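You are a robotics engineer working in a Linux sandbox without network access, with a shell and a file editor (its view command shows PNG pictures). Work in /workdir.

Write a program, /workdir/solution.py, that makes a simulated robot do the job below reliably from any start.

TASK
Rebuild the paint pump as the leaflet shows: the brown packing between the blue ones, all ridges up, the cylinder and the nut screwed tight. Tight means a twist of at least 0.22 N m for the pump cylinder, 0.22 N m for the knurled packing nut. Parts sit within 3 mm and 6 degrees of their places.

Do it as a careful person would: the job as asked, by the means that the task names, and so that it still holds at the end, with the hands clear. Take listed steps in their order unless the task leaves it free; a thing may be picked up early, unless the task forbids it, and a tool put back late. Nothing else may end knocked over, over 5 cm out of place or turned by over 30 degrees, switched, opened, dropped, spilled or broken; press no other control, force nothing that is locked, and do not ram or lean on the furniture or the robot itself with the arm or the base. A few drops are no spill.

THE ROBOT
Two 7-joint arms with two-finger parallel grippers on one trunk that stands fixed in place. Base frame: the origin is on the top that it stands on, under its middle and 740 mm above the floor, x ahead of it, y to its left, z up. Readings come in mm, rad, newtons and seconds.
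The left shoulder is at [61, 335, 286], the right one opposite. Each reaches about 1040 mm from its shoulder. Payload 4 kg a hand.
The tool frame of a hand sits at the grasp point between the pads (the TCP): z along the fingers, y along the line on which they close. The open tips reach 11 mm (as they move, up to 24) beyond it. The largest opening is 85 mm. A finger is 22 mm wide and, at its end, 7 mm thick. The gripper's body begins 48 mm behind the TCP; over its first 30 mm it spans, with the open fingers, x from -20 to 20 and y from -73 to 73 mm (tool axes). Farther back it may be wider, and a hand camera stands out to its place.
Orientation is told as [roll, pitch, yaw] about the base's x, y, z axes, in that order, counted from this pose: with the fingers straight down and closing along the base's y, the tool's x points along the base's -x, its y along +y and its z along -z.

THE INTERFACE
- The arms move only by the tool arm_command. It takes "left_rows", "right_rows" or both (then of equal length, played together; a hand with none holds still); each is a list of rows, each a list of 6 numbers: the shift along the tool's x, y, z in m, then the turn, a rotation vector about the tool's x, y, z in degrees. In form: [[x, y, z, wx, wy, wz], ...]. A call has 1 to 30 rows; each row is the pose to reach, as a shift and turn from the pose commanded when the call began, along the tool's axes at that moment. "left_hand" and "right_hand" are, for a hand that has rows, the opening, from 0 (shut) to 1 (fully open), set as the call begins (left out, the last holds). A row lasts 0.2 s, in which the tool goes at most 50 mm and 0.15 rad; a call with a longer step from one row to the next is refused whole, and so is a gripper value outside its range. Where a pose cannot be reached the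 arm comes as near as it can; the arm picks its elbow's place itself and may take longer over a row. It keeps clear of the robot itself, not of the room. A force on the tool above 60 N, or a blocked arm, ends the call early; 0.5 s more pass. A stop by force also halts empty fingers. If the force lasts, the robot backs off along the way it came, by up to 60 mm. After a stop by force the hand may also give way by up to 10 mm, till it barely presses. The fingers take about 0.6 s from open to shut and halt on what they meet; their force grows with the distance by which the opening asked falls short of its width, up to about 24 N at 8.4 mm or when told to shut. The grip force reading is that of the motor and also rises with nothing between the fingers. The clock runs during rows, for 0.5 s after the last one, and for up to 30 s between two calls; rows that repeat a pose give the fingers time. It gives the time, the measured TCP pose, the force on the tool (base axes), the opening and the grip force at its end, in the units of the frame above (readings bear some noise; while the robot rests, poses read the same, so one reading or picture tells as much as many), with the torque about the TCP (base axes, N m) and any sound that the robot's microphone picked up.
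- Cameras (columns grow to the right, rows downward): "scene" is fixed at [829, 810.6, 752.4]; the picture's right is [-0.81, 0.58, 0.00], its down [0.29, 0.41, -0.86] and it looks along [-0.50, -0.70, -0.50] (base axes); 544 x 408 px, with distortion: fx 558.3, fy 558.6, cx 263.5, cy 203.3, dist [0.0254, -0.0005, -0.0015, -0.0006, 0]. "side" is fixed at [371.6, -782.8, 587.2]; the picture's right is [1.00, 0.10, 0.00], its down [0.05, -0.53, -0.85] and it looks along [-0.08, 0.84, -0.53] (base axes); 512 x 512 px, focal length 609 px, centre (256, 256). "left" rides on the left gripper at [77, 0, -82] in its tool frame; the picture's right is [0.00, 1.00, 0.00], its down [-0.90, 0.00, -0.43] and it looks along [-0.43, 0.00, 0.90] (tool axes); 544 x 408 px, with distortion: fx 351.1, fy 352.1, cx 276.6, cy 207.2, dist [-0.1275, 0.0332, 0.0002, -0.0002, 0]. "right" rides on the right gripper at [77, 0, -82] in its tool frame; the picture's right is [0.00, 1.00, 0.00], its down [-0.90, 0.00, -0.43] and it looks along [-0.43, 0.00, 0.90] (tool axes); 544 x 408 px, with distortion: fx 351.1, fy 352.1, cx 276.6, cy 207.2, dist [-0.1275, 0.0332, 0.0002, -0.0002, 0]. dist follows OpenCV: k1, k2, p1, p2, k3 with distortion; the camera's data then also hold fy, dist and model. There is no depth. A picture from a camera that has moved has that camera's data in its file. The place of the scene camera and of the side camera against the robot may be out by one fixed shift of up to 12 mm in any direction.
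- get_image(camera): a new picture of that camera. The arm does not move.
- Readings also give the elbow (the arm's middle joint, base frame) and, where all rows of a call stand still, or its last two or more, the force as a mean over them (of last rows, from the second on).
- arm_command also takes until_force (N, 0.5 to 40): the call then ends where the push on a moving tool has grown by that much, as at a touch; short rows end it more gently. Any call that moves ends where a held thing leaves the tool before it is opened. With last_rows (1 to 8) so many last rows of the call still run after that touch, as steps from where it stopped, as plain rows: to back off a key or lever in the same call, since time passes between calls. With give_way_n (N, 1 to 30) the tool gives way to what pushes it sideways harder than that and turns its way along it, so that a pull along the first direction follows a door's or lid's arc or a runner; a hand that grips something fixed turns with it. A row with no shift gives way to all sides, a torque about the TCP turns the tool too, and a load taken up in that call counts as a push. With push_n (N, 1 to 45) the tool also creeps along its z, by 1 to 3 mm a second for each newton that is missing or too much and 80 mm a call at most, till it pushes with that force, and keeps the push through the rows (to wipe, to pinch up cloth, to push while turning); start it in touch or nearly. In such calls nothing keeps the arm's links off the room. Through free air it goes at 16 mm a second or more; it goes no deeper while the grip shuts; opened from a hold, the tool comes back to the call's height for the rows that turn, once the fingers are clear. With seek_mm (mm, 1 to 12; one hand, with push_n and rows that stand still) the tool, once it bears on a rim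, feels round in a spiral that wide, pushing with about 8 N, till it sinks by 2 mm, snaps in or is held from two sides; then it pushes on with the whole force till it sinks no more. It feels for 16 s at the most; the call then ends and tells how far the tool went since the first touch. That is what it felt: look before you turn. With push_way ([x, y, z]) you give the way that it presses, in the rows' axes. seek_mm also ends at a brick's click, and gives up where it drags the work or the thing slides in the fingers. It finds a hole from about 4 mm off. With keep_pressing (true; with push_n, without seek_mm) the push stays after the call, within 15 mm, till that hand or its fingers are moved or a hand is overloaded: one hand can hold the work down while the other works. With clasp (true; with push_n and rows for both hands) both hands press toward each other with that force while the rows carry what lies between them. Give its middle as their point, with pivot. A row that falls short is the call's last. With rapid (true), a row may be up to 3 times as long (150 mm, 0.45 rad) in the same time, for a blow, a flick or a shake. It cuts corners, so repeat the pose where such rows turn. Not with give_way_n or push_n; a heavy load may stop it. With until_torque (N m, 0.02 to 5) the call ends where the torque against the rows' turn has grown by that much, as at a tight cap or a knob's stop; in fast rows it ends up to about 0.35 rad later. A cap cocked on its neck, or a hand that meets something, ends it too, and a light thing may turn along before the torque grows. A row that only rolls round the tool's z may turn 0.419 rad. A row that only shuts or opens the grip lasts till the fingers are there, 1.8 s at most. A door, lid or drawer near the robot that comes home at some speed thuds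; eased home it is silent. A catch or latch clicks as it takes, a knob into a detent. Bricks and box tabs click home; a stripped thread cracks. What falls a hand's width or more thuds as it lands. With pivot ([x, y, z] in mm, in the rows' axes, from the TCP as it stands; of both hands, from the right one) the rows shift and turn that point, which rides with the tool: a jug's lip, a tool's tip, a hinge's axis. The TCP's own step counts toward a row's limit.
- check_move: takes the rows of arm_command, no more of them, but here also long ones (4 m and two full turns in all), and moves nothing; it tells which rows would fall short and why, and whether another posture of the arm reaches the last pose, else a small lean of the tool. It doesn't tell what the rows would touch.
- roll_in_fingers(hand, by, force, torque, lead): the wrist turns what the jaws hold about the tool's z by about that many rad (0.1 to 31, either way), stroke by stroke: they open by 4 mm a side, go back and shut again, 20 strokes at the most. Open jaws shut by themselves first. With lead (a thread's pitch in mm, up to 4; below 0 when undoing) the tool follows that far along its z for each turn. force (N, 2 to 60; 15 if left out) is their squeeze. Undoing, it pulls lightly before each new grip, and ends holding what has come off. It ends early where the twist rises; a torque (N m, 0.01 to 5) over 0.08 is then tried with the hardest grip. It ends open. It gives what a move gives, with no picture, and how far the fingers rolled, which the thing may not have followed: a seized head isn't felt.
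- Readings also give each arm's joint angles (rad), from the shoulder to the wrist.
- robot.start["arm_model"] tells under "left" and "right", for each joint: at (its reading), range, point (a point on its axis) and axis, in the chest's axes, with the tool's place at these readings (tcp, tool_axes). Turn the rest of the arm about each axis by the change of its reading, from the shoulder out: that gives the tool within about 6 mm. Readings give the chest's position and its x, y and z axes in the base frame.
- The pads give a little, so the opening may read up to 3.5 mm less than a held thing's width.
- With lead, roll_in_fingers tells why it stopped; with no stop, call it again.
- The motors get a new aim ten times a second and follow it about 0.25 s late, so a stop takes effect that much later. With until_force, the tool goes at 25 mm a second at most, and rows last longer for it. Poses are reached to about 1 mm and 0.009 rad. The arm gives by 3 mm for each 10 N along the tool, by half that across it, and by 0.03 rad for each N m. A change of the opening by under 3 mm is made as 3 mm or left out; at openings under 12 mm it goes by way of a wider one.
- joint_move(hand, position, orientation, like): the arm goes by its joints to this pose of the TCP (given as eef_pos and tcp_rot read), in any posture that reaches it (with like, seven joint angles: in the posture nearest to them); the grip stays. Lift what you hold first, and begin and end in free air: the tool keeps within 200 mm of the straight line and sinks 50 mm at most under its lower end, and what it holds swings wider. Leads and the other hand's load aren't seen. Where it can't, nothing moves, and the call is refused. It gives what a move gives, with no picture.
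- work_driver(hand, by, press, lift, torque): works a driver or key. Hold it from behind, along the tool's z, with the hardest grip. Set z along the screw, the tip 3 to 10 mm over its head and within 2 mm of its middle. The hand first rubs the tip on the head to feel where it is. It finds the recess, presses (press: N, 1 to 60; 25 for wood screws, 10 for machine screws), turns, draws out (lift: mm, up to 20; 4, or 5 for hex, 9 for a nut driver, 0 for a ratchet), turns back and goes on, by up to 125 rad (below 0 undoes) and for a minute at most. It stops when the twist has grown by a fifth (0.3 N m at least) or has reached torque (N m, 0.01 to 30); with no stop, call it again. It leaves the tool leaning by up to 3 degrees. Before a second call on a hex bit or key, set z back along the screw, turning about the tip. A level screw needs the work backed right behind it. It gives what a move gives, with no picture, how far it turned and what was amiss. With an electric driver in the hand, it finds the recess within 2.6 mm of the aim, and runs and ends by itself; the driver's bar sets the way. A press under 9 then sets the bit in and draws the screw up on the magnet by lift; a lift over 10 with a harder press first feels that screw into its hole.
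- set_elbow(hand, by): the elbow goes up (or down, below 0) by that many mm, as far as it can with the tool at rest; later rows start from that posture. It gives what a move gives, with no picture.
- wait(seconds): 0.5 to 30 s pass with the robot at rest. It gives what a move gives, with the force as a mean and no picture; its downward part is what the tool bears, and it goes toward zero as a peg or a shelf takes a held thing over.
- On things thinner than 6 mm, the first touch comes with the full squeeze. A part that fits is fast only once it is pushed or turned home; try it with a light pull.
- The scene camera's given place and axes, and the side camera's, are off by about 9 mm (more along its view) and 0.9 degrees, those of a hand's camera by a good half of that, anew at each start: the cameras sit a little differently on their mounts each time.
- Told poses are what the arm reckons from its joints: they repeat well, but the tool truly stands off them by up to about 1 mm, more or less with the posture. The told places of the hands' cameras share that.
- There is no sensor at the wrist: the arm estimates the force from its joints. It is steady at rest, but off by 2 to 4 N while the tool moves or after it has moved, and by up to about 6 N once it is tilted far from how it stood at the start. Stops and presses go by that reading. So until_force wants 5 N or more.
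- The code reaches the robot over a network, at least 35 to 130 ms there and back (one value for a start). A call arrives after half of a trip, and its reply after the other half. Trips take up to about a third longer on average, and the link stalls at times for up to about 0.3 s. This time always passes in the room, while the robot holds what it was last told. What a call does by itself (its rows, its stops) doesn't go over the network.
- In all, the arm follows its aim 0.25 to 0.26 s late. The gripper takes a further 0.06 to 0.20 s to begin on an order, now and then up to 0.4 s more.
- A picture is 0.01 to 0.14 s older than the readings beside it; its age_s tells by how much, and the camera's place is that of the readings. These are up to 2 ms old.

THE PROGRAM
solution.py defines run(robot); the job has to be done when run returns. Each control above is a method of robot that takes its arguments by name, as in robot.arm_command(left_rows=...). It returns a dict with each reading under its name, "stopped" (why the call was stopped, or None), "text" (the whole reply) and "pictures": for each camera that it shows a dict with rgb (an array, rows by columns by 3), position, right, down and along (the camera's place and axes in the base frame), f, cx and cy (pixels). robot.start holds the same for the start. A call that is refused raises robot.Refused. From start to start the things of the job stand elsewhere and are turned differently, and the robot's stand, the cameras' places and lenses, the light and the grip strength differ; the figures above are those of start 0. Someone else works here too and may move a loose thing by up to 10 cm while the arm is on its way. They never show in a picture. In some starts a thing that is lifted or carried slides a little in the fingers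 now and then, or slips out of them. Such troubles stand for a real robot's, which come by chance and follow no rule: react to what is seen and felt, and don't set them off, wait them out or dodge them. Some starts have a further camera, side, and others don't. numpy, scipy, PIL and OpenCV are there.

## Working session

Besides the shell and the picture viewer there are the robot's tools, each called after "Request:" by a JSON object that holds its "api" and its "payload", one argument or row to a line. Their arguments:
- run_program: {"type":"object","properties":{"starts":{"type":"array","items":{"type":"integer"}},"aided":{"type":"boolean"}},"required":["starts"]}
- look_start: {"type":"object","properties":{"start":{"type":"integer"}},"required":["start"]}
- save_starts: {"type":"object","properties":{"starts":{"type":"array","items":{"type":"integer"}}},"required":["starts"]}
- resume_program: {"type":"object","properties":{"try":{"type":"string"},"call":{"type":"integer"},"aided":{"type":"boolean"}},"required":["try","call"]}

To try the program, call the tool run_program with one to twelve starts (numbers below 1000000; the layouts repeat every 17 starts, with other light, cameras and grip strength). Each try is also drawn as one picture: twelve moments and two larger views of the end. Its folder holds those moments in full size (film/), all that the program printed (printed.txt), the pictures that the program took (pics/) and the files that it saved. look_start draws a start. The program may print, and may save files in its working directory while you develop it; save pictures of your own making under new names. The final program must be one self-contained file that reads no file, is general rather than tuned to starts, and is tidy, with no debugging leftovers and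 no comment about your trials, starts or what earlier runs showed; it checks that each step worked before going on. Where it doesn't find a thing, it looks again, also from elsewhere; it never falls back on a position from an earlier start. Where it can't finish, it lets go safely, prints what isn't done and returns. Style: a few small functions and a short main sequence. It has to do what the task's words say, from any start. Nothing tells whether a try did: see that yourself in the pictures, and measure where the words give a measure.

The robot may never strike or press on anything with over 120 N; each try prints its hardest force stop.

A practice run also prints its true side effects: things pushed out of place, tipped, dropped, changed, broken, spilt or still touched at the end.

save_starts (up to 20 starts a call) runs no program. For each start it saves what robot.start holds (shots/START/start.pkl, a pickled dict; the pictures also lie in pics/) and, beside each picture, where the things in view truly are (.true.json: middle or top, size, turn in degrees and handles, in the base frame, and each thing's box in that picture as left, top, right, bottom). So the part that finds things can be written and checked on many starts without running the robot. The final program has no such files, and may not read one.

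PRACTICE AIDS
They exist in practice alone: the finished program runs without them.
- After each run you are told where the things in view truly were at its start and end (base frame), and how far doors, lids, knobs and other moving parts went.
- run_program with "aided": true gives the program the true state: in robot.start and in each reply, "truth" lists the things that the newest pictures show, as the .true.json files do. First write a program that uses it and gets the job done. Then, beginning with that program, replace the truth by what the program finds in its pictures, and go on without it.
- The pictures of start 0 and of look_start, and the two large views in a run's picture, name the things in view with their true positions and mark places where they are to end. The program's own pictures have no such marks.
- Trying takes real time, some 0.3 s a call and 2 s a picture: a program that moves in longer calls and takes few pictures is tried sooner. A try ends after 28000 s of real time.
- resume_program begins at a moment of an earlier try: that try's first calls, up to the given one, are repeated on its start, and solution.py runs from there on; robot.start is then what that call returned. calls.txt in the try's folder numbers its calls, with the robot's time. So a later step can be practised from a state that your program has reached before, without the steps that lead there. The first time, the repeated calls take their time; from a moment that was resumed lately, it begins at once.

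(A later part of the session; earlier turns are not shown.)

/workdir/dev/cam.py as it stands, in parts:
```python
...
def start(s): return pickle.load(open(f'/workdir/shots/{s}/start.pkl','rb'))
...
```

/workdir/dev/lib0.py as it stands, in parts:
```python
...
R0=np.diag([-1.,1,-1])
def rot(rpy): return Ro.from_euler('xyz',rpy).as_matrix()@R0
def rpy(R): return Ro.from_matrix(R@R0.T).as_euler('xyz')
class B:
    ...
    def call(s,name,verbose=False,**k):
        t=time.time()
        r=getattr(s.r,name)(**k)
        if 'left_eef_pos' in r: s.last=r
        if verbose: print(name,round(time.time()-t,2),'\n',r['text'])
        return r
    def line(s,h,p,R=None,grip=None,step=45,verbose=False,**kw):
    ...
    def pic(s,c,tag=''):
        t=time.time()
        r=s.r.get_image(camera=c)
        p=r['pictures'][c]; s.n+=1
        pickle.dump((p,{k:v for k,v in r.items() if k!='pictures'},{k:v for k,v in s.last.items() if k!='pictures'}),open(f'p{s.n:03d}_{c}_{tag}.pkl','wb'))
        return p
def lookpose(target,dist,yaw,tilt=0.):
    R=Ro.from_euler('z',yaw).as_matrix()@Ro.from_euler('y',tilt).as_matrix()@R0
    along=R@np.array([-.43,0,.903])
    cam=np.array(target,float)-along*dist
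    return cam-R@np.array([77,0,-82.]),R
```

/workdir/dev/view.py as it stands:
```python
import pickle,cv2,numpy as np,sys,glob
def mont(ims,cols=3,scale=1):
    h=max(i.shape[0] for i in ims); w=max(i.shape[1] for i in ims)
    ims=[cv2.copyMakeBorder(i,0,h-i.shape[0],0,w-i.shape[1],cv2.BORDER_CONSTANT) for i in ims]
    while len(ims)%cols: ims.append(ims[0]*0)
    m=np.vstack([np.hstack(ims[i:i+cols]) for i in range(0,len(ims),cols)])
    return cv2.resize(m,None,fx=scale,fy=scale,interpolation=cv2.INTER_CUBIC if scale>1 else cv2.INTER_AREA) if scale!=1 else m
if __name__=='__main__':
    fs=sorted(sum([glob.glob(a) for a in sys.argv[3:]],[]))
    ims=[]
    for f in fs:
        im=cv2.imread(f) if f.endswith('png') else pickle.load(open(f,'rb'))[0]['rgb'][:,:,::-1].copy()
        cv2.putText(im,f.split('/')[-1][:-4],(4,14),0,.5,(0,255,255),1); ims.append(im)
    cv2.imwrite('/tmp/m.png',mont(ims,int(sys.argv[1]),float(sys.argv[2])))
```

View /tmp/m.png

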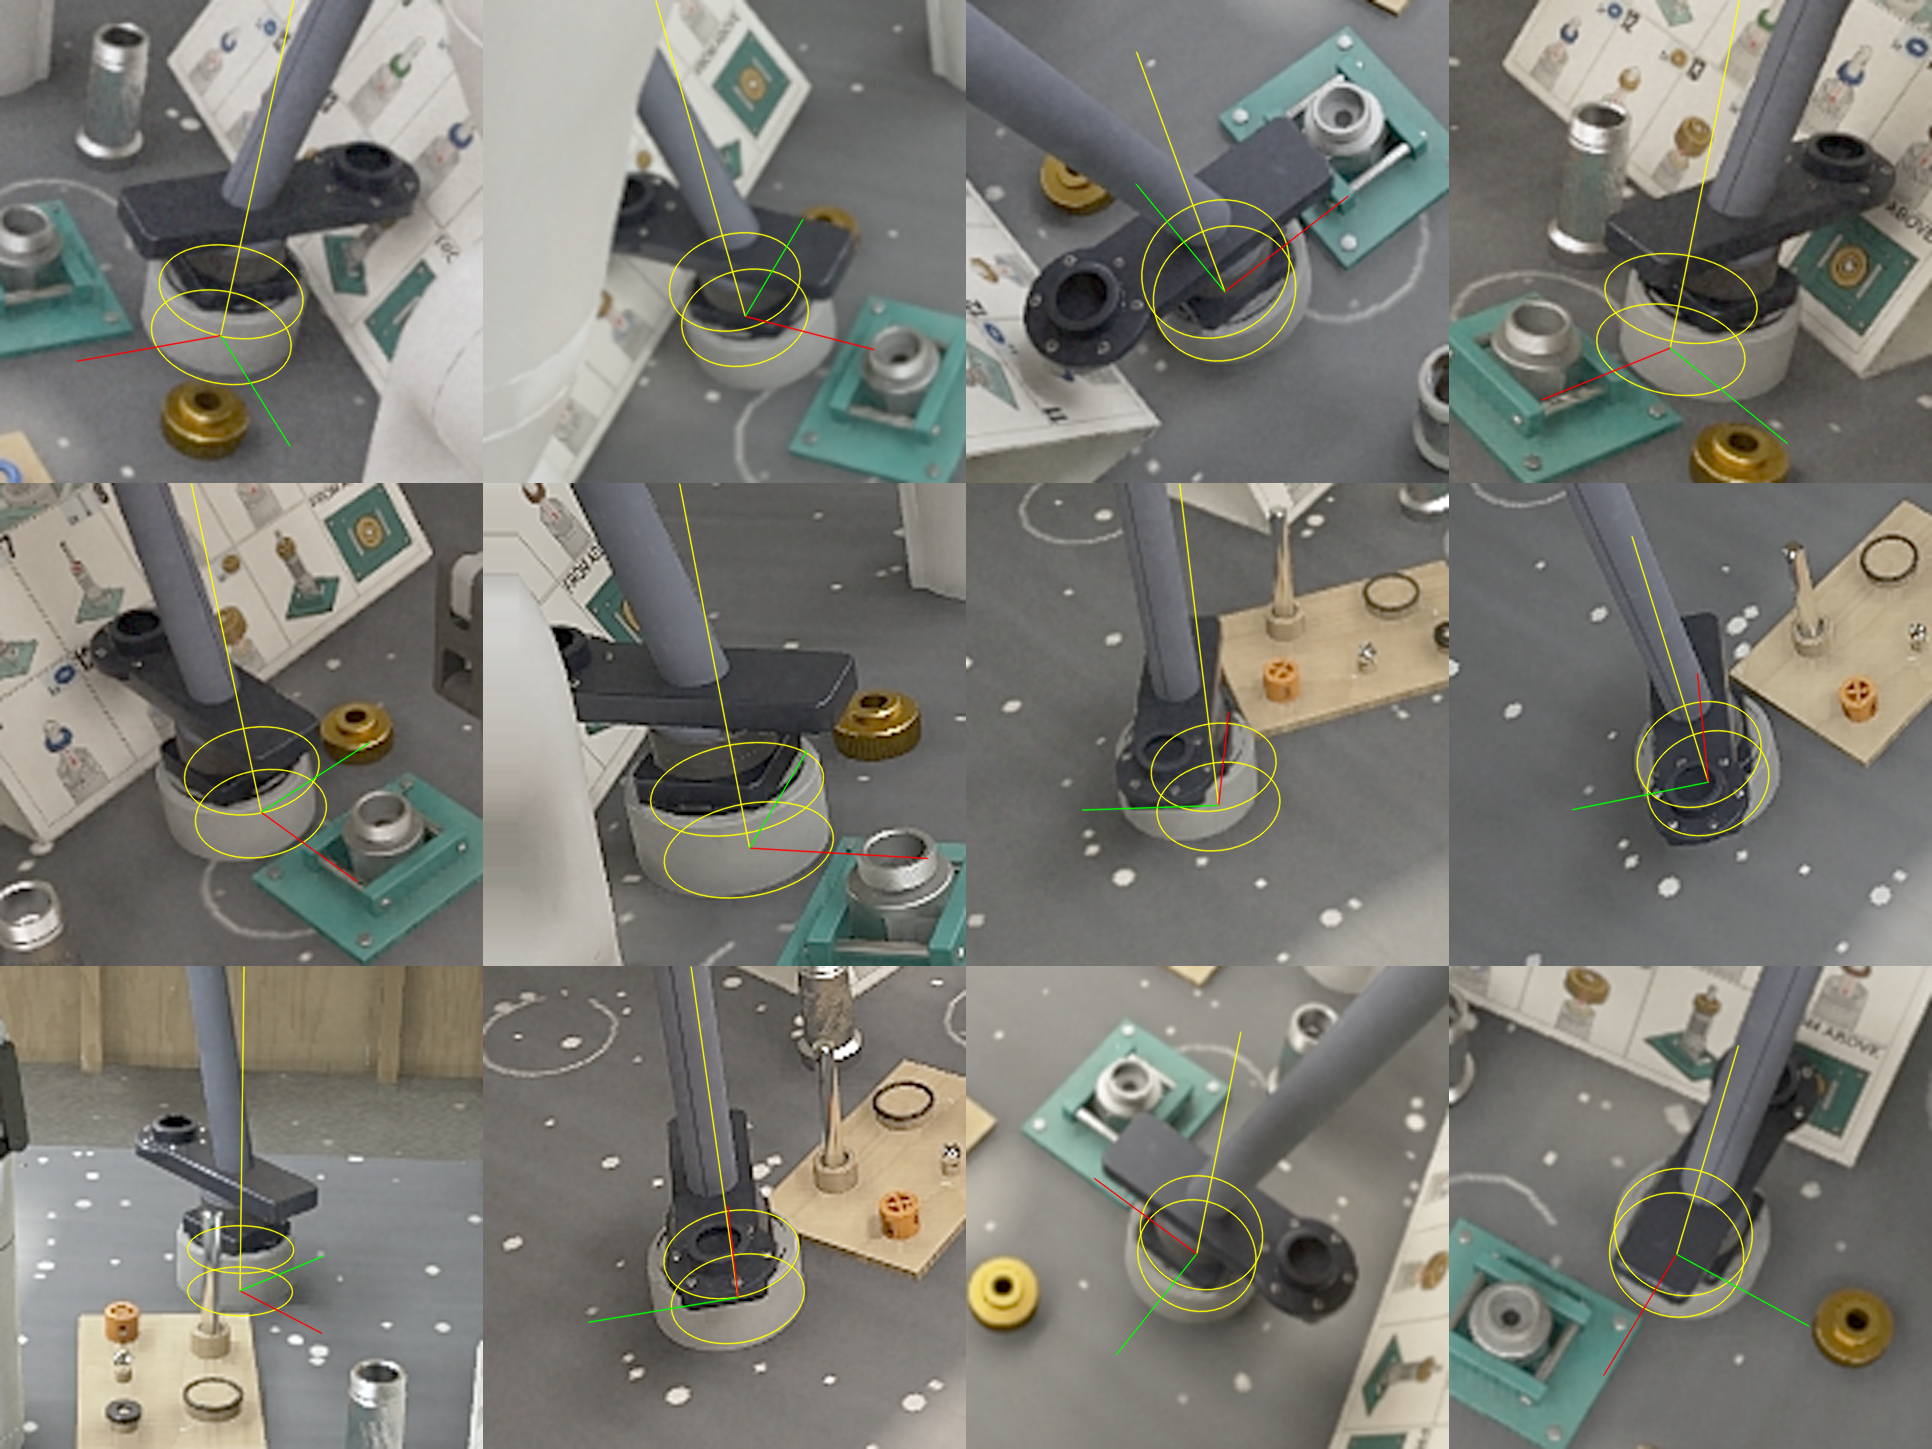

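```bash
cd /workdir; cat dev/lib0.py > solution.py; cat >> solution.py <<'E'
def run(robot):
    b=B(robot)
    h='right'
    def look(t,d,yaw,tilt,tag):
        p,R=lookpose(t,d,np.radians(yaw),np.radians(tilt))
        b.line(h,p,R); b.pic(h,tag)
    b.line(h,[400,-420,230],rot([0,0,0]))
    H=[280,-305,60]
    look(H,190,0,25,'H')
    look(H,135,0,25,'H')
    look(H,150,0,0,'H')
    look(H,170,-45,0,'H')
    look(H,170,-90,0,'H')
    look(H,170,-135,0,'H')
    look(H,190,-180,0,'H')
    look(H,190,-180,-25,'H')
    look(H,190,-135,-35,'H')
    b.line(h,[350,-420,200],rot([0,0,-2.3]))
    look([374,-508,21],170,-135,-35,'P')
    look([420,-520,21],160,-135,-40,'P')
    b.line(h,[350,-420,200],rot([0,0,-2.3]))
    look([450,-383,15],170,-120,-25,'N')
    b.line(h,[350,-350,220],rot([0,0,-2.3]))
    b.line(h,[330,-200,220],rot([0,0,-2.3]))
    look([269,-99,104],150,-180,25,'C')
    look([269,-99,104],150,-180,0,'C')
    look([269,-99,70],200,-180,-15,'C')
    b.line(h,[280,-150,230],rot([0,0,-3.1]))
    look([150,-170,20],300,-180,-10,'V')
    b.pic('scene')
E
```

```text
(no output)
```

Request:
{"api": "run_program", "payload": {
  "starts": [4]
}}

```text
start 4: the program ran to its end; ended at 22 s after 39 calls; force stops 0; side effects: none; picture: runs/004_start4/film.png
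truly, at the start (base frame, mm): valve seat middle [144.0, -212.0, 22.0], turned -40.0 degrees; valve ball middle [90.0, -167.0, 26.0], turned -40.0 degrees; ball guide middle [36.0, -123.0, 21.0], turned -40.0 degrees; black seal middle [168.0, -144.0, 21.0], turned -40.0 degrees; piston rod middle [100.0, -85.0, 70.0], turned -40.0 degrees; green gland middle [396.0, -578.0, 22.0], turned -44.0 degrees; blue packing middle [352.0, -437.0, 21.0], turned -44.0 degrees; brown packing middle [349.0, -533.0, 21.0], turned -44.0 degrees; blue packing middle [398.0, -483.0, 21.0], turned -44.0 degrees; brass gland middle [445.0, -528.0, 23.0], turned -44.0 degrees; pump cylinder middle [269.0, -99.0, 52.0], turned -52.0 degrees; knurled packing nut middle [450.0, -383.0, 13.0], turned -76.0 degrees; packing board middle [374.0, -508.0, 11.0], turned -44.0 degrees; leaflet middle [538.0, -208.0, 133.0], turned -50.0 degrees
truly, at the end (base frame, mm): valve seat middle [144.0, -212.0, 22.0], turned -40.0 degrees; valve ball middle [90.0, -167.0, 26.0], turned -40.0 degrees; ball guide middle [36.0, -123.0, 21.0], turned -40.0 degrees; black seal middle [168.0, -144.0, 21.0], turned -40.0 degrees; piston rod middle [100.0, -85.0, 70.0], turned -40.0 degrees; green gland middle [396.0, -578.0, 22.0], turned -44.0 degrees; blue packing middle [352.0, -437.0, 21.0], turned -44.0 degrees; brown packing middle [349.0, -533.0, 21.0], turned -44.0 degrees; blue packing middle [398.0, -483.0, 21.0], turned -44.0 degrees; brass gland middle [445.0, -528.0, 23.0], turned -44.0 degrees; pump cylinder middle [269.0, -99.0, 52.0], turned -52.0 degrees; knurled packing nut middle [450.0, -383.0, 13.0], turned -76.0 degrees; packing board middle [374.0, -508.0, 11.0], turned -44.0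 degrees; leaflet middle [538.0, -208.0, 133.0], turned -50.0 degrees; valve parts board middle [113.0, -141.0, 15.0], turned -40.0 degrees
02, 0.003, -1.828] None [0.791, 1.529, 2.487, 2.47, -0.752, 2.051, -3.058] [-1.1, -1.1, 0.5] 85.3
line right [ 284.7 -305.   149.6] -> [278.5, -308.6, 131.2] [-0.002, 0.003, -1.828] None [0.791, 1.527, 2.485, 2.47, -0.752, 2.051, -3.058] [-1.1, -1.0, 0.5] 85.3
line right [ 322.1 -305.   139.2] -> [278.5, -308.6, 131.1] [-0.002, 0.003, -1.828] None [0.791, 1.527, 2.485, 2.47, -0.752, 2.051, -3.058] [-1.0, -1.0, 0.4] 85.3
line right [ 319.1 -265.9  130.7] -> [278.5, -308.6, 131.1] [-0.002, 0.003, -1.828] None [0.791, 1.527, 2.485, 2.47, -0.752, 2.051, -3.058] [-1.0, -1.0, 0.5] 85.3
line right [ 350 -420  200] -> [279.8, -315.2, 134.2] [-0.002, 0.005, -1.85] None [0.766, 1.515, 2.484, 2.463, -0.752, 2.046, -3.061] [0.0, -1.7, 0.8] 85.3
line right [ 400.7 -481.3   81.8] -> [280.8, -317.9, 133.2] [-0.002, 0.004, -1.85] None [0.757, 1.517, 2.475, 2.461, -0.761, 2.044, -3.056] [-0.1, -0.2, -0.9] 85.3
line right [ 444.  -496.    74.1] -> [282.2, -320.5, 133.2] [-0.005, -0.008, -1.859] None [0.754, 1.527, 2.478, 2.454, -0.764, 2.047, -3.068] [-1.4, 0.4, -1.3] 85.3
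line right [ 350 -420  200] -> [284.1, -325.7, 135.5] [-0.004, -0.007, -1.875] None [0.733, 1.52, 2.473, 2.445, -0.77, 2.046, -3.07] [-0.7, 0.3, -0.8] 85.3
line right [ 463.3 -359.9   81.5] -> [284.1, -326.8, 135.2] [-0.003, -0.009, -1.873] None [0.731, 1.52, 2.473, 2.445, -0.771, 2.044, -3.07] [-0.7, 0.2, -0.7] 85.3
line right [ 350 -350  220] -> [284.7, -327.8, 136.5] [0.003, -0.003, -1.883] None [0.726, 1.511, 2.477, 2.45, -0.77, 2.042, -3.068] [-1.5, -0.8, -1.1] 85.3
line right [ 330 -200  220] -> [283.7, -328.3, 137.5] [0.003, -0.003, -1.881] None [0.726, 1.508, 2.478, 2.45, -0.764, 2.037, -3.067] [-1.4, -0.5, -1.4] 85.3
line right [235.1 -99.  147.2] -> [283.0, -326.0, 137.4] [0.004, -0.004, -1.89] None [0.721, 1.518, 2.494, 2.452, -0.754, 2.054, -3.063] [-2.1, -0.4, -0.9] 85.3
line right [256.5 -99.  157.5] -> [282.1, -326.3, 137.3] [0.003, -0.003, -1.892] None [0.721, 1.515, 2.494, 2.454, -0.75, 2.049, -3.06] [-1.1, -0.9, -0.5] 85.3
line right [303.2 -99.  162.9] -> [282.1, -326.3, 137.3] [0.003, -0.004, -1.89] None [0.721, 1.517, 2.494, 2.454, -0.75, 2.049, -3.06] [-1.1, -0.9, -0.5] 85.3
line right [ 280 -150  230] -> [281.5, -325.7, 138.3] [0.01, 0.002, -1.9] None [0.721, 1.508, 2.501, 2.461, -0.745, 2.047, -3.063] [-2.6, -0.9, -0.1] 85.3
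line right [ 234. -170.  197.] -> [281.6, -325.7, 138.3] [0.01, 0.002, -1.899] None [0.721, 1.51, 2.501, 2.459, -0.745, 2.049, -3.063] [-2.6, -1.0, -0.2] 85.3
```

```bash
cd /workdir; head -12 runs/004_start4/printed.txt | cut -c1-200; cat > dev/kin.py <<'E'
UPPER,FORE,HAND=420.8,314.4,309.5
LIM=np.array([3.054,2.199,3.054,2.53,3.054,2.042,3.054])
SH={'left':np.array([60.,330,286]),'right':np.array([60.,-330,286])}
SG={'right':np.array([1,1,-1,1,-1,1,-1.]),'left':np.array([-1,1,1,1,1,1,1.])}
def Rz(a): c,s=np.cos(a),np.sin(a); return np.array([[c,-s,0],[s,c,0],[0,0,1.]])
def Ry(a): c,s=np.cos(a),np.sin(a); return np.array([[c,0,s],[0,1,0],[-s,0,c]])
def wrap(a): return (a+np.pi)%(2*np.pi)-np.pi
def fk(h,q):
    a=np.asarray(q)*SG[h]
    A=Rz(a[0])@Ry(a[1]); Bm=A@Rz(a[2])@Ry(a[3]); C=Bm@Rz(a[4])@Ry(a[5])@Rz(a[6]+np.pi)
    E=SH[h]+UPPER*A[:,2]; W=E+FORE*Bm[:,2]
    return E,W,W+HAND*C[:,2],C
def ik(h,p,R,sw):
    S=SH[h]; W=np.asarray(p,float)-HAND*R[:,2]; d=np.linalg.norm(W-S); u=(W-S)/d
    if not UPPER-FORE<d<UPPER+FORE: return None
    up=np.array([0,0,1.])-u[2]*u; up/=np.linalg.norm(up)
    al=(UPPER**2-FORE**2+d*d)/(2*d)
    E=S+al*u+np.sqrt(UPPER**2-al*al)*(np.cos(sw)*up+np.sin(sw)*np.cross(u,up))
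    def two(v,near):
        a=np.arctan2(v[1],v[0]); b=np.arccos(np.clip(v[2]/np.linalg.norm(v),-1,1))
        return (a,b) if np.cos(a-near)>=0 else (wrap(a+np.pi),-b)
    a1,a2=two(E-S,np.arctan2(u[1],u[0])); A=Rz(a1)@Ry(a2)
    v=A.T@(W-E); a3=np.arctan2(v[1],v[0]); a4=np.arccos(v[2]/FORE); Bm=A@Rz(a3)@Ry(a4)
    a5,a6=two(Bm.T@R[:,2],0); C=Bm@Rz(a5)@Ry(a6)
    v=C.T@R[:,0]; a7=wrap(np.arctan2(v[1],v[0])-np.pi)
    return np.array([a1,a2,a3,a4,a5,a6,a7])*SG[h]
E
python3 - <<'E'
import sys; sys.path.insert(0,'dev')
exec(open('dev/lib0.py').read()); exec(open('dev/kin.py').read())
from cam import start
np.set_printoptions(precision=2,suppress=True,linewidth=200)
for s in range(0,17,3):
    d=start(s)
    for h in ['left','right']:
        E,W,p,R=fk(h,d[h+'_joint angles'])
        print(s,h,p-d[h+'_eef_pos'],E-d[h+'_elbow'],rpy(R),ik(h,p,R,0))
E
```

```text
line right [ 400 -420  230] -> [399.9, -419.8, 229.5] [-0.002, -0.002, 0.0] None [0.326, 0.216, 0.709, 1.93, -0.161, 1.051, -2.69] [0.4, -2.6, -0.7] 85.3
line right [ 313.6 -305.   143.2] -> [313.0, -304.5, 144.4] [0.002, 0.438, 0.0] None [0.492, 0.49, 0.592, 2.009, -0.243, 1.176, -2.894] [0.2, -0.3, -1.9] 85.3
line right [ 314.  -305.    88.2] -> [314.2, -305.3, 87.1] [0.004, 0.44, 0.0] None [0.449, 0.621, 0.55, 2.054, -0.325, 1.023, -2.819] [-0.7, -1.3, -0.9] 85.3
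line right [ 292.5 -305.   113.5] -> [292.8, -304.9, 114.4] [-0.002, -0.006, 0.002] None [0.66, 0.209, 0.651, 2.461, -0.251, 0.52, -2.941] [-0.7, -1.0, -0.8] 85.3
line right [ 282.8 -307.8  131.5] -> [283.2, -307.8, 131.6] [0.0, -0.002, -0.785] None [1.299, 0.503, 1.655, 2.468, -0.693, 0.85, -3.058] [-1.0, -0.9, -1.0] 85.3
line right [ 280.  -308.9  131.5] -> [279.6, -308.6, 131.5] [-0.005, -0.005, -1.571] None [0.984, 1.319, 2.262, 2.466, -0.86, 1.758, -3.068] [-1.5, -0.3, -0.6] 85.3
line right [ 277.2 -307.8  131.5] -> [278.6, -308.6, 131.0] [-0.002, 0.003, -1.828] None [0.791, 1.529, 2.487, 2.47, -0.752, 2.051, -3.058] [-1.1, -1.1, 0.5] 85.3
line right [ 284.7 -305.   149.6] -> [278.5, -308.6, 131.2] [-0.002, 0.003, -1.828] None [0.791, 1.527, 2.485, 2.47, -0.752, 2.051, -3.058] [-1.1, -1.0, 0.5] 85.3
line right [ 322.1 -305.   139.2] -> [278.5, -308.6, 131.1] [-0.002, 0.003, -1.828] None [0.791, 1.527, 2.485, 2.47, -0.752, 2.051, -3.058] [-1.0, -1.0, 0.4] 85.3
line right [ 319.1 -265.9  130.7] -> [278.5, -308.6, 131.1] [-0.002, 0.003, -1.828] None [0.791, 1.527, 2.485, 2.47, -0.752, 2.051, -3.058] [-1.0, -1.0, 0.5] 85.3
line right [ 350 -420  200] -> [279.8, -315.2, 134.2] [-0.002, 0.005, -1.85] None [0.766, 1.515, 2.484, 2.463, -0.752, 2.046, -3.061] [0.0, -1.7, 0.8] 85.3
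line right [ 400.7 -481.3   81.8] -> [280.8, -317.9, 133.2] [-0.002, 0.004, -1.85] None [0.757, 1.517, 2.475, 2.461, -0.761, 2.044, -3.056] [-0.1, -0.2, -0.9] 85.3
0 left [ 6.52 -1.47 -1.85] [ 1.33 -6.75 -1.33] [ 0. -0.  0.] [ 0.53  0.39 -0.    1.52  0.    1.23  2.61]
0 right [14.87  0.6  -7.52] [11.83  3.88 -3.73] [0. 0. 0.] [ 0.08  0.26  0.    1.57 -0.    1.31  3.06]
3 left [ 8.18 13.78  6.04] [9.93 8.09 3.62] [-0. -0.  0.] [ 0.18  0.09 -0.    1.96 -0.    1.09  2.96]
3 right [-3.54  1.06  0.96] [0.6  6.32 0.56] [ 0.  0. -0.] [-0.66  0.21  0.    1.43  0.    1.5  -2.48]
6 left [-11.88   2.96   2.17] [-9.22 -3.55  1.17] [-0. -0.  0.] [-0.23  0.09 -0.    1.6  -0.    1.45 -2.91]
6 right [ 2.55  0.71 -0.5 ] [-1.96  5.19  0.22] [-0.  0.  0.] [ 0.72  0.26 -0.    1.46  0.    1.42  2.42]
9 left [2.28 8.15 8.66] [7.12 6.41 3.93] [-0.  0. -0.] [ 0.21  0.03 -0.    1.85 -0.    1.26  2.94]
9 right [-12.81  -0.47   3.95] [-9.26  5.01  1.65] [-0.  0. -0.] [-0.33  0.19  0.    1.68  0.    1.27 -2.81]
12 left [ 2.15  0.94 -0.63] [-1.83 -5.32 -0.56] [0. 0. 0.] [0.61 0.42 0.   1.13 0.   1.59 2.53]
12 right [14.33  1.74 -7.15] [11.22  5.09 -3.65] [ 0.  0. -0.] [ 0.13  0.3   0.    1.55 -0.    1.28  3.01]
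15 left [ 2.33 -0.84 -0.85] [-2.42 -5.36 -0.28] [-0.  0. -0.] [ 0.71  0.54 -0.    0.94 -0.    1.66  2.43]
15 right [-11.6    0.33   5.26] [-8.59  5.26  2.25] [-0. -0.  0.] [-0.13  0.33 -0.    1.42  0.    1.39 -3.01]
```

```bash
cd /workdir; cat > dev/plan0.py <<'E'
HANDPTS=np.array([[0,0,10,14],[0,45,-5,14],[0,-45,-5,14],[0,55,-50,22],[0,-55,-50,22],[0,0,-70,40],[77,0,-82,26],[-55,0,-110,30],[0,0,-130,46],[55,0,-165,42],[0,0,-200,46],[0,0,-260,46],[0,0,-310,52.]])
def spheres(h,q):
    E,W,p,R=fk(h,q); S=SH[h]
    pts=[np.c_[p+HANDPTS[:,:3]@R.T,HANDPTS[:,3]]]
    pts.append(np.c_[np.linspace(W,E,6),np.full(6,55)]); pts.append(np.c_[np.linspace(E,S,7)[1:5],np.full(4,55)])
    return np.vstack(pts)
def segd(P,a,b):
    a=np.array(a,float);b=np.array(b,float); t=np.clip((P-a)@(b-a)/((b-a)@(b-a)),0,1); return np.linalg.norm(P-a-t[:,None]*(b-a),axis=1)
FIXED=[([-5,0,90],[-110,0,1000],20),([35,0,80],[-90,0,80],32),([0,0,0],[0,0,20],52),([60,330,0],[60,330,290],52),([60,-330,0],[60,-330,290],52)]
def clearance(h,q,obs=()):
    s=spheres(h,q)
    return min((segd(s[:,:3],a,b)-r-s[:,3]).min() for a,b,r in list(FIXED)+list(obs))
def best(h,p,R,obs=()):
    out=[]
    for sw in np.radians([0,15,-15,30,-30,45,-45,60,-60]):
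        q=ik(h,p,R,sw)
        if q is None: continue
        m=(LIM-np.abs(q)).min()
        if m<.04 or q[3]<.3: continue
        out.append((min(clearance(h,q,obs),40)-abs(sw)*10,clearance(h,q,obs),q))
    return max(out,key=lambda o:o[0]) if out else None
def jmove(b,h,p,R,obs=(),verbose=False):
    o=best(h,p,R,obs)
    if o is None: print('NO IK',h,p); return False
    q0=np.array(b.last[h+'_joint angles'])
    pc=min(clearance(h,q0+(o[2]-q0)*t,obs) for t in np.linspace(0,1,20))
    try: r=b.call('joint_move',verbose=verbose,hand=h,position=[float(x) for x in p],orientation=[float(x) for x in rpy(R)],like=[float(x) for x in o[2]])
    except b.r.Refused as e: print('REFUSED',h,p,e,o); return False
    print('jmove',h,np.round(p),'clr',round(o[1]),'path',round(pc),np.round(o[2],2),'->',r[h+'_joint angles'],np.round(np.array(r[h+'_eef_pos'])-p,1),r['stopped'],r['clock'])
    return True
def tool(camaz,tilt=0.):
    "camera stands toward azimuth camaz (deg); tilt>0 leans the hand's top toward the camera's side"
    return Rz(np.radians(camaz)-np.pi)@Ry(-np.radians(tilt))@R0
def lookat(t,d,R):
    return np.array(t,float)-R@np.array([-.43,0,.903])*d-R@np.array([77,0,-82.])
E
cat dev/lib0.py dev/kin.py dev/plan0.py > solution.py; cat >> solution.py <<'E'
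def run(robot):
    b=B(robot)
    def look(h,t,d,az,tilt,tag):
        R=tool(az,tilt); p=lookat(t,d,R)
        if p[2]<t[2]+30 and np.linalg.norm(p[:2]-t[:2])<60: print('low',p,t)
        b.line(h,p,R); b.pic(h,tag)
    h='right'
    b.line(h,[380,-450,260])
    jmove(b,h,np.array([350,-400,260.]),tool(-60),verbose=True)
    H=np.array([280,-305,60.])
    look(h,H,190,-60,0,'H')
    look(h,H,190,-30,30,'H')
    look(h,H,150,-30,40,'H')
    look(h,H,150,-90,30,'H')
    b.line(h,[350,-420,200],tool(-60))
    look(h,np.array([374,-508,21.]),200,-80,35,'P')
    look(h,np.array([420,-540,21.]),160,-80,40,'P')
    b.line(h,[350,-420,200],tool(-90))
    look(h,np.array([450,-383,15.]),170,-80,30,'N')
    b.line(h,[400,-500,250],tool(-60))
    h='left'
    jmove(b,h,np.array([300,100,300.]),tool(90),verbose=True)
    jmove(b,h,np.array([250,-50,300.]),tool(-30))
    look(h,np.array([269,-99,104.]),150,-30,-25,'C')
    look(h,np.array([269,-99,104.]),160,-90,0,'C')
    b.line(h,[250,-100,250],tool(-30))
    look(h,np.array([130,-150,20.]),320,-30,0,'V')
    look(h,np.array([150,-190,20.]),170,-30,0,'V')
    look(h,np.array([150,-190,20.]),200,-10,30,'V')
    b.line(h,[200,-150,250],tool(-30))
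    look(h,np.array([100,-85,110.]),170,-20,30,'V')
    look(h,np.array([100,-85,131.]),150,-20,0,'V')
    b.line(h,[150,-150,250],tool(-30))
    look(h,np.array([70,-160,20.]),230,-45,10,'V')
    b.pic('scene')
E
```

```text
(no output)
```

Request:
{"api": "run_program", "payload": {
  "starts": [4]
}}

```text
start 4: the program ran to its end; ended at 60 s after 41 calls; force stops 0; side effects: pressed on cp shelf with the arm or base; picture: runs/005_start4/film.png
truly, at the start (base frame, mm): valve seat middle [144.0, -212.0, 22.0], turned -40.0 degrees; valve ball middle [90.0, -167.0, 26.0], turned -40.0 degrees; ball guide middle [36.0, -123.0, 21.0], turned -40.0 degrees; black seal middle [168.0, -144.0, 21.0], turned -40.0 degrees; piston rod middle [100.0, -85.0, 70.0], turned -40.0 degrees; green gland middle [396.0, -578.0, 22.0], turned -44.0 degrees; blue packing middle [352.0, -437.0, 21.0], turned -44.0 degrees; brown packing middle [349.0, -533.0, 21.0], turned -44.0 degrees; blue packing middle [398.0, -483.0, 21.0], turned -44.0 degrees; brass gland middle [445.0, -528.0, 23.0], turned -44.0 degrees; pump cylinder middle [269.0, -99.0, 52.0], turned -52.0 degrees; knurled packing nut middle [450.0, -383.0, 13.0], turned -76.0 degrees; packing board middle [374.0, -508.0, 11.0], turned -44.0 degrees; leaflet middle [538.0, -208.0, 133.0], turned -50.0 degrees
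truly, at the end (base frame, mm): valve seat middle [144.0, -212.0, 22.0], turned -40.0 degrees; valve ball middle [90.0, -167.0, 26.0], turned -40.0 degrees; ball guide middle [36.0, -123.0, 21.0], turned -40.0 degrees; black seal middle [168.0, -144.0, 21.0], turned -40.0 degrees; piston rod middle [100.0, -85.0, 70.0], turned -40.0 degrees; green gland middle [396.0, -578.0, 22.0], turned -44.0 degrees; blue packing middle [352.0, -437.0, 21.0], turned -44.0 degrees; brown packing middle [349.0, -533.0, 21.0], turned -44.0 degrees; blue packing middle [398.0, -483.0, 21.0], turned -44.0 degrees; brass gland middle [445.0, -528.0, 23.0], turned -44.0 degrees; pump cylinder middle [269.0, -99.0, 52.0], turned -52.0 degrees; knurled packing nut middle [450.0, -383.0, 13.0], turned -76.0 degrees; packing board middle [374.0, -508.0, 11.0], turned -44.0 degrees; leaflet middle [538.0, -208.0, 133.0], turned -50.0 degrees; valve parts board middle [113.0, -141.0, 15.0], turned -40.0 degrees
0, 362.6] [0.143, -0.103, -1.936] stopped in row 1 (left hand): the arm was blocked (upper arm on something outside); the commanded pose is now the measured one [0.367, -0.073, -0.305, 1.763, -0.079, 1.283, -1.871] [0.2, -1.5, 0.9] 85.3
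line left [ 182.5 -180.3  227. ] -> [301.8, 103.0, 362.5] [0.143, -0.103, -1.936] stopped in row 1 (left hand): the arm was blocked (upper arm on something outside); the commanded pose is now the measured one [0.367, -0.073, -0.305, 1.763, -0.079, 1.283, -1.871] [0.2, -1.6, 0.8] 85.3
line left [ 146.6 -188.    91.5] -> [301.8, 103.1, 362.5] [0.143, -0.103, -1.936] stopped in row 1 (left hand): the arm was blocked (upper arm on something outside); the commanded pose is now the measured one [0.367, -0.073, -0.305, 1.763, -0.079, 1.283, -1.871] [0.2, -1.5, 0.8] 85.3
line left [ 206.2 -199.9  100.9] -> [302.0, 103.3, 362.3] [0.143, -0.103, -1.936] stopped in row 1 (left hand): the arm was blocked (upper arm on something outside); the commanded pose is now the measured one [0.367, -0.073, -0.305, 1.763, -0.079, 1.281, -1.871] [0.4, -0.5, -0.3] 85.3
line left [ 200 -150  250] -> [302.0, 103.4, 362.2] [0.143, -0.103, -1.936] stopped in row 1 (left hand): the arm was blocked (upper arm on something outside); the commanded pose is now the measured one [0.367, -0.073, -0.305, 1.763, -0.079, 1.281, -1.871] [0.4, -0.5, -0.3] 85.3
line left [130.4 -96.1 173.9] -> [302.0, 103.4, 362.2] [0.143, -0.103, -1.936] stopped in row 1 (left hand): the arm was blocked (upper arm on something outside); the commanded pose is now the measured one [0.367, -0.073, -0.305, 1.763, -0.079, 1.281, -1.871] [0.3, -0.5, -0.2] 85.3
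line left [ 88.3 -80.7 184.5] -> [300.1, 101.9, 360.7] [0.146, -0.101, -1.951] stopped in row 2 (left hand): the arm was blocked (upper arm on something outside); the commanded pose is now the measured one [0.368, -0.075, -0.311, 1.77, -0.079, 1.274, -1.862] [1.1, -0.1, 0.6] 85.3
line left [ 150 -150  250] -> [275.9, 67.1, 364.1] [0.211, -0.042, -2.227] stopped in row 4 (left hand): the arm was blocked (upper arm on something outside); the commanded pose is now the measured one [0.438, -0.087, -0.398, 1.773, -0.038, 1.232, -1.749] [-0.6, 0.8, -0.2] 85.3
line left [ 100.7 -190.7  140. ] -> [262.0, 50.0, 360.8] [0.241, -0.009, -2.375] stopped in row 3 (left hand): the arm was blocked (upper arm on something outside); the commanded pose is now the measured one [0.466, -0.093, -0.447, 1.791, -0.023, 1.194, -1.677] [0.3, 0.7, -0.4] 85.3
```

```bash
cd /workdir; grep -v '^left_\|^right_\|^chest' runs/005_start4/printed.txt | cut -c1-330 | head -30; python3 dev/view.py 3 1.2 'runs/005_start4/p00[1-7]*.pkl'
```

```text
line right [ 380 -450  260] -> [379.8, -449.9, 260.3] [-0.002, -0.005, 0.0] None [0.276, 0.145, 0.735, 1.895, -0.108, 1.136, -2.642] [-0.4, -0.8, -1.4] 85.3
joint_move 7.43 
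 clock: 7.0
jmove right [ 350. -400.  260.] clr 29 path 29 [-0.24  0.04 -0.    1.99  0.    1.12 -0.81] -> [-0.11, 0.033, 0.138, 1.988, -0.007, 1.122, -0.794] [ 0.  -0.2 -0.1] None 7.0
line right [ 282.3 -309.1  149.6] -> [282.0, -309.1, 149.6] [0.0, -0.002, 2.096] None [0.065, 0.068, -0.024, 2.405, 0.002, 0.67, -1.136] [-1.6, -1.1, -0.6] 85.3
line right [ 322.3 -329.4  135.2] -> [322.5, -330.3, 134.9] [0.002, -0.52, 2.615] None [-0.309, 0.529, -0.157, 1.951, -0.11, 1.157, -0.304] [-1.2, -0.4, -0.1] 85.3
line right [ 301.5 -317.4  109. ] -> [301.8, -316.8, 109.4] [0.002, -0.701, 2.616] None [-0.321, 0.682, -0.164, 1.923, -0.138, 1.21, -0.272] [-0.1, -1.7, -1.4] 85.3
line right [ 280.  -320.9  112.5] -> [279.4, -321.5, 112.1] [-0.004, -0.52, 1.569] None [-0.604, 0.379, -0.014, 2.419, -0.642, 0.756, -0.421] [0.4, -0.6, 0.3] 85.3
line right [ 350 -420  200] -> [351.1, -418.8, 200.4] [0.0, -0.005, 2.094] None [-0.298, 0.136, 0.009, 2.094, -0.005, 0.915, -0.738] [-0.4, -0.7, -0.7] 85.3
line right [ 385.1 -571.    96.6] -> [385.4, -571.9, 95.9] [-0.003, -0.607, 1.749] None [-0.82, 0.85, 0.08, 1.468, -0.347, 1.389, -0.34] [-0.9, -1.0, -0.9] 85.3
line right [ 425.9 -573.4   74.1] -> [425.9, -572.5, 74.3] [0.007, -0.704, 1.747] None [-0.801, 1.004, 0.058, 1.265, -0.386, 1.517, -0.394] [-0.3, -1.2, 0.1] 85.3
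line right [ 350 -420  200] -> [350.0, -419.8, 199.4] [-0.007, 0.003, 1.565] None [-0.009, 0.126, 0.328, 2.117, -0.049, 0.899, -1.211] [-0.3, -1.0, 0.6] 85.3
line right [ 455.6 -414.9   78.9] -> [455.2, -414.1, 78.6] [-0.002, -0.525, 1.752] None [-0.518, 0.757, -0.007, 1.712, -0.45, 1.073, -0.579] [0.1, -1.7, 0.4] 85.3
line right [ 400 -500  250] -> [400.2, -499.9, 250.8] [0.003, 0.002, 2.091] None [-0.384, 0.229, 0.098, 1.787, -0.021, 1.127, -0.562] [-1.2, -1.2, -0.4] 85.3
joint_move 10.0 
 clock: 32.3
the left upper arm leant on something, up to 325 N
hardest press of base, trunk or arm so far: 323 N
stops so far: 1
stopped (left hand): the arm was blocked (upper arm on something outside); the commanded pose is now the measured one
jmove left [300. 100. 300.] clr 29 path 29 [ 0.76  0.08 -0.    1.8   0.    1.26 -2.33] -> [0.278, -0.061, -0.225, 1.827, -0.129, 1.304, -2.377] [ 5.7 48.7 37.7] stopped (left hand): the arm was blocked (upper arm on something outside); the commanded pose is now the measured one 32.3
jmove left [250. -50. 300.] clr 29 path 29 [ 1.11  0.29 -0.    1.54  0.    1.31 -0.58] -> [0.367, -0.073, -0.307, 1.759, -0.079, 1.285, -1.871] [ 51.6 152.8  63.3] stopped (left hand): the arm was blocked (upper arm on something outside); the commanded pose is now the measured one 39.2
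line left [239.6 -82.  147.2] -> [301.7, 102.8, 362.8] [0.143, -0.103, -1.936] stopped in row 1 (left hand): the arm was blocked (upper arm on something outside); the commanded pose is now the measured one [0.367, -0.073, -0.307, 1.761, -0.079, 1.283, -1.871] [0.2, -1.5, 0.8] 85.3
line left [269.  -90.8 166.5] -> [301.7, 102.9, 362.7] [0.143, -0.103, -1.936] stopped in row 1 (left hand): the arm was blocked (upper arm on something outside); the commanded pose is now the measured one [0.367, -0.073, -0.307, 1.763, -0.079, 1.283, -1.871] [0.3, -1.5, 0.9] 85.3
line left [ 250 -100  250] -> [301.8, 103.0, 362.6] [0.143, -0.103, -1.936] stopped in row 1 (left hand): the arm was blocked (upper arm on something outside); the commanded pose is now the measured one [0.367, -0.073, -0.305, 1.763, -0.079, 1.283, -1.871] [0.2, -1.5, 0.9] 85.3
line left [ 182.5 -180.3  227. ] -> [301.8, 103.0, 362.5] [0.143, -0.103, -1.936] stopped in row 1 (left hand): the arm was blocked (upper arm on something outside); the commanded pose is now the measured one [0.367, -0.073, -0.305, 1.763, -0.079, 1.283, -1.871] [0.2, -1.6, 0.8] 85.3
line left [ 146.6 -188.    91.5] -> [301.8, 103.1, 362.5] [0.143, -0.103, -1.936] stopped in row 1 (left hand): the arm was blocked (upper arm on something outside); the commanded pose is now the measured one [0.367, -0.073, -0.305, 1.763, -0.079, 1.283, -1.871] [0.2, -1.5, 0.8] 85.3
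line left [ 206.2 -199.9  100.9] -> [302.0, 103.3, 362.3] [0.143, -0.103, -1.936] stopped in row 1 (left hand): the arm was blocked (upper arm on something outside); the commanded pose is now the measured one [0.367, -0.073, -0.305, 1.763, -0.079, 1.281, -1.871] [0.4, -0.5, -0.3] 85.3
line left [ 200 -150  250] -> [302.0, 103.4, 362.2] [0.143, -0.103, -1.936] stopped in row 1 (left hand): the arm was blocked (upper arm on something outside); the commanded pose is now the measured one [0.367, -0.073, -0.305, 1.763, -0.079, 1.281, -1.871] [0.4, -0.5, -0.3] 85.3
line left [130.4 -96.1 173.9] -> [302.0, 103.4, 362.2] [0.143, -0.103, -1.936] stopped in row 1 (left hand): the arm was blocked (upper arm on something outside); the commanded pose is now the measured one [0.367, -0.073, -0.305, 1.763, -0.079, 1.281, -1.871] [0.3, -0.5, -0.2] 85.3
```

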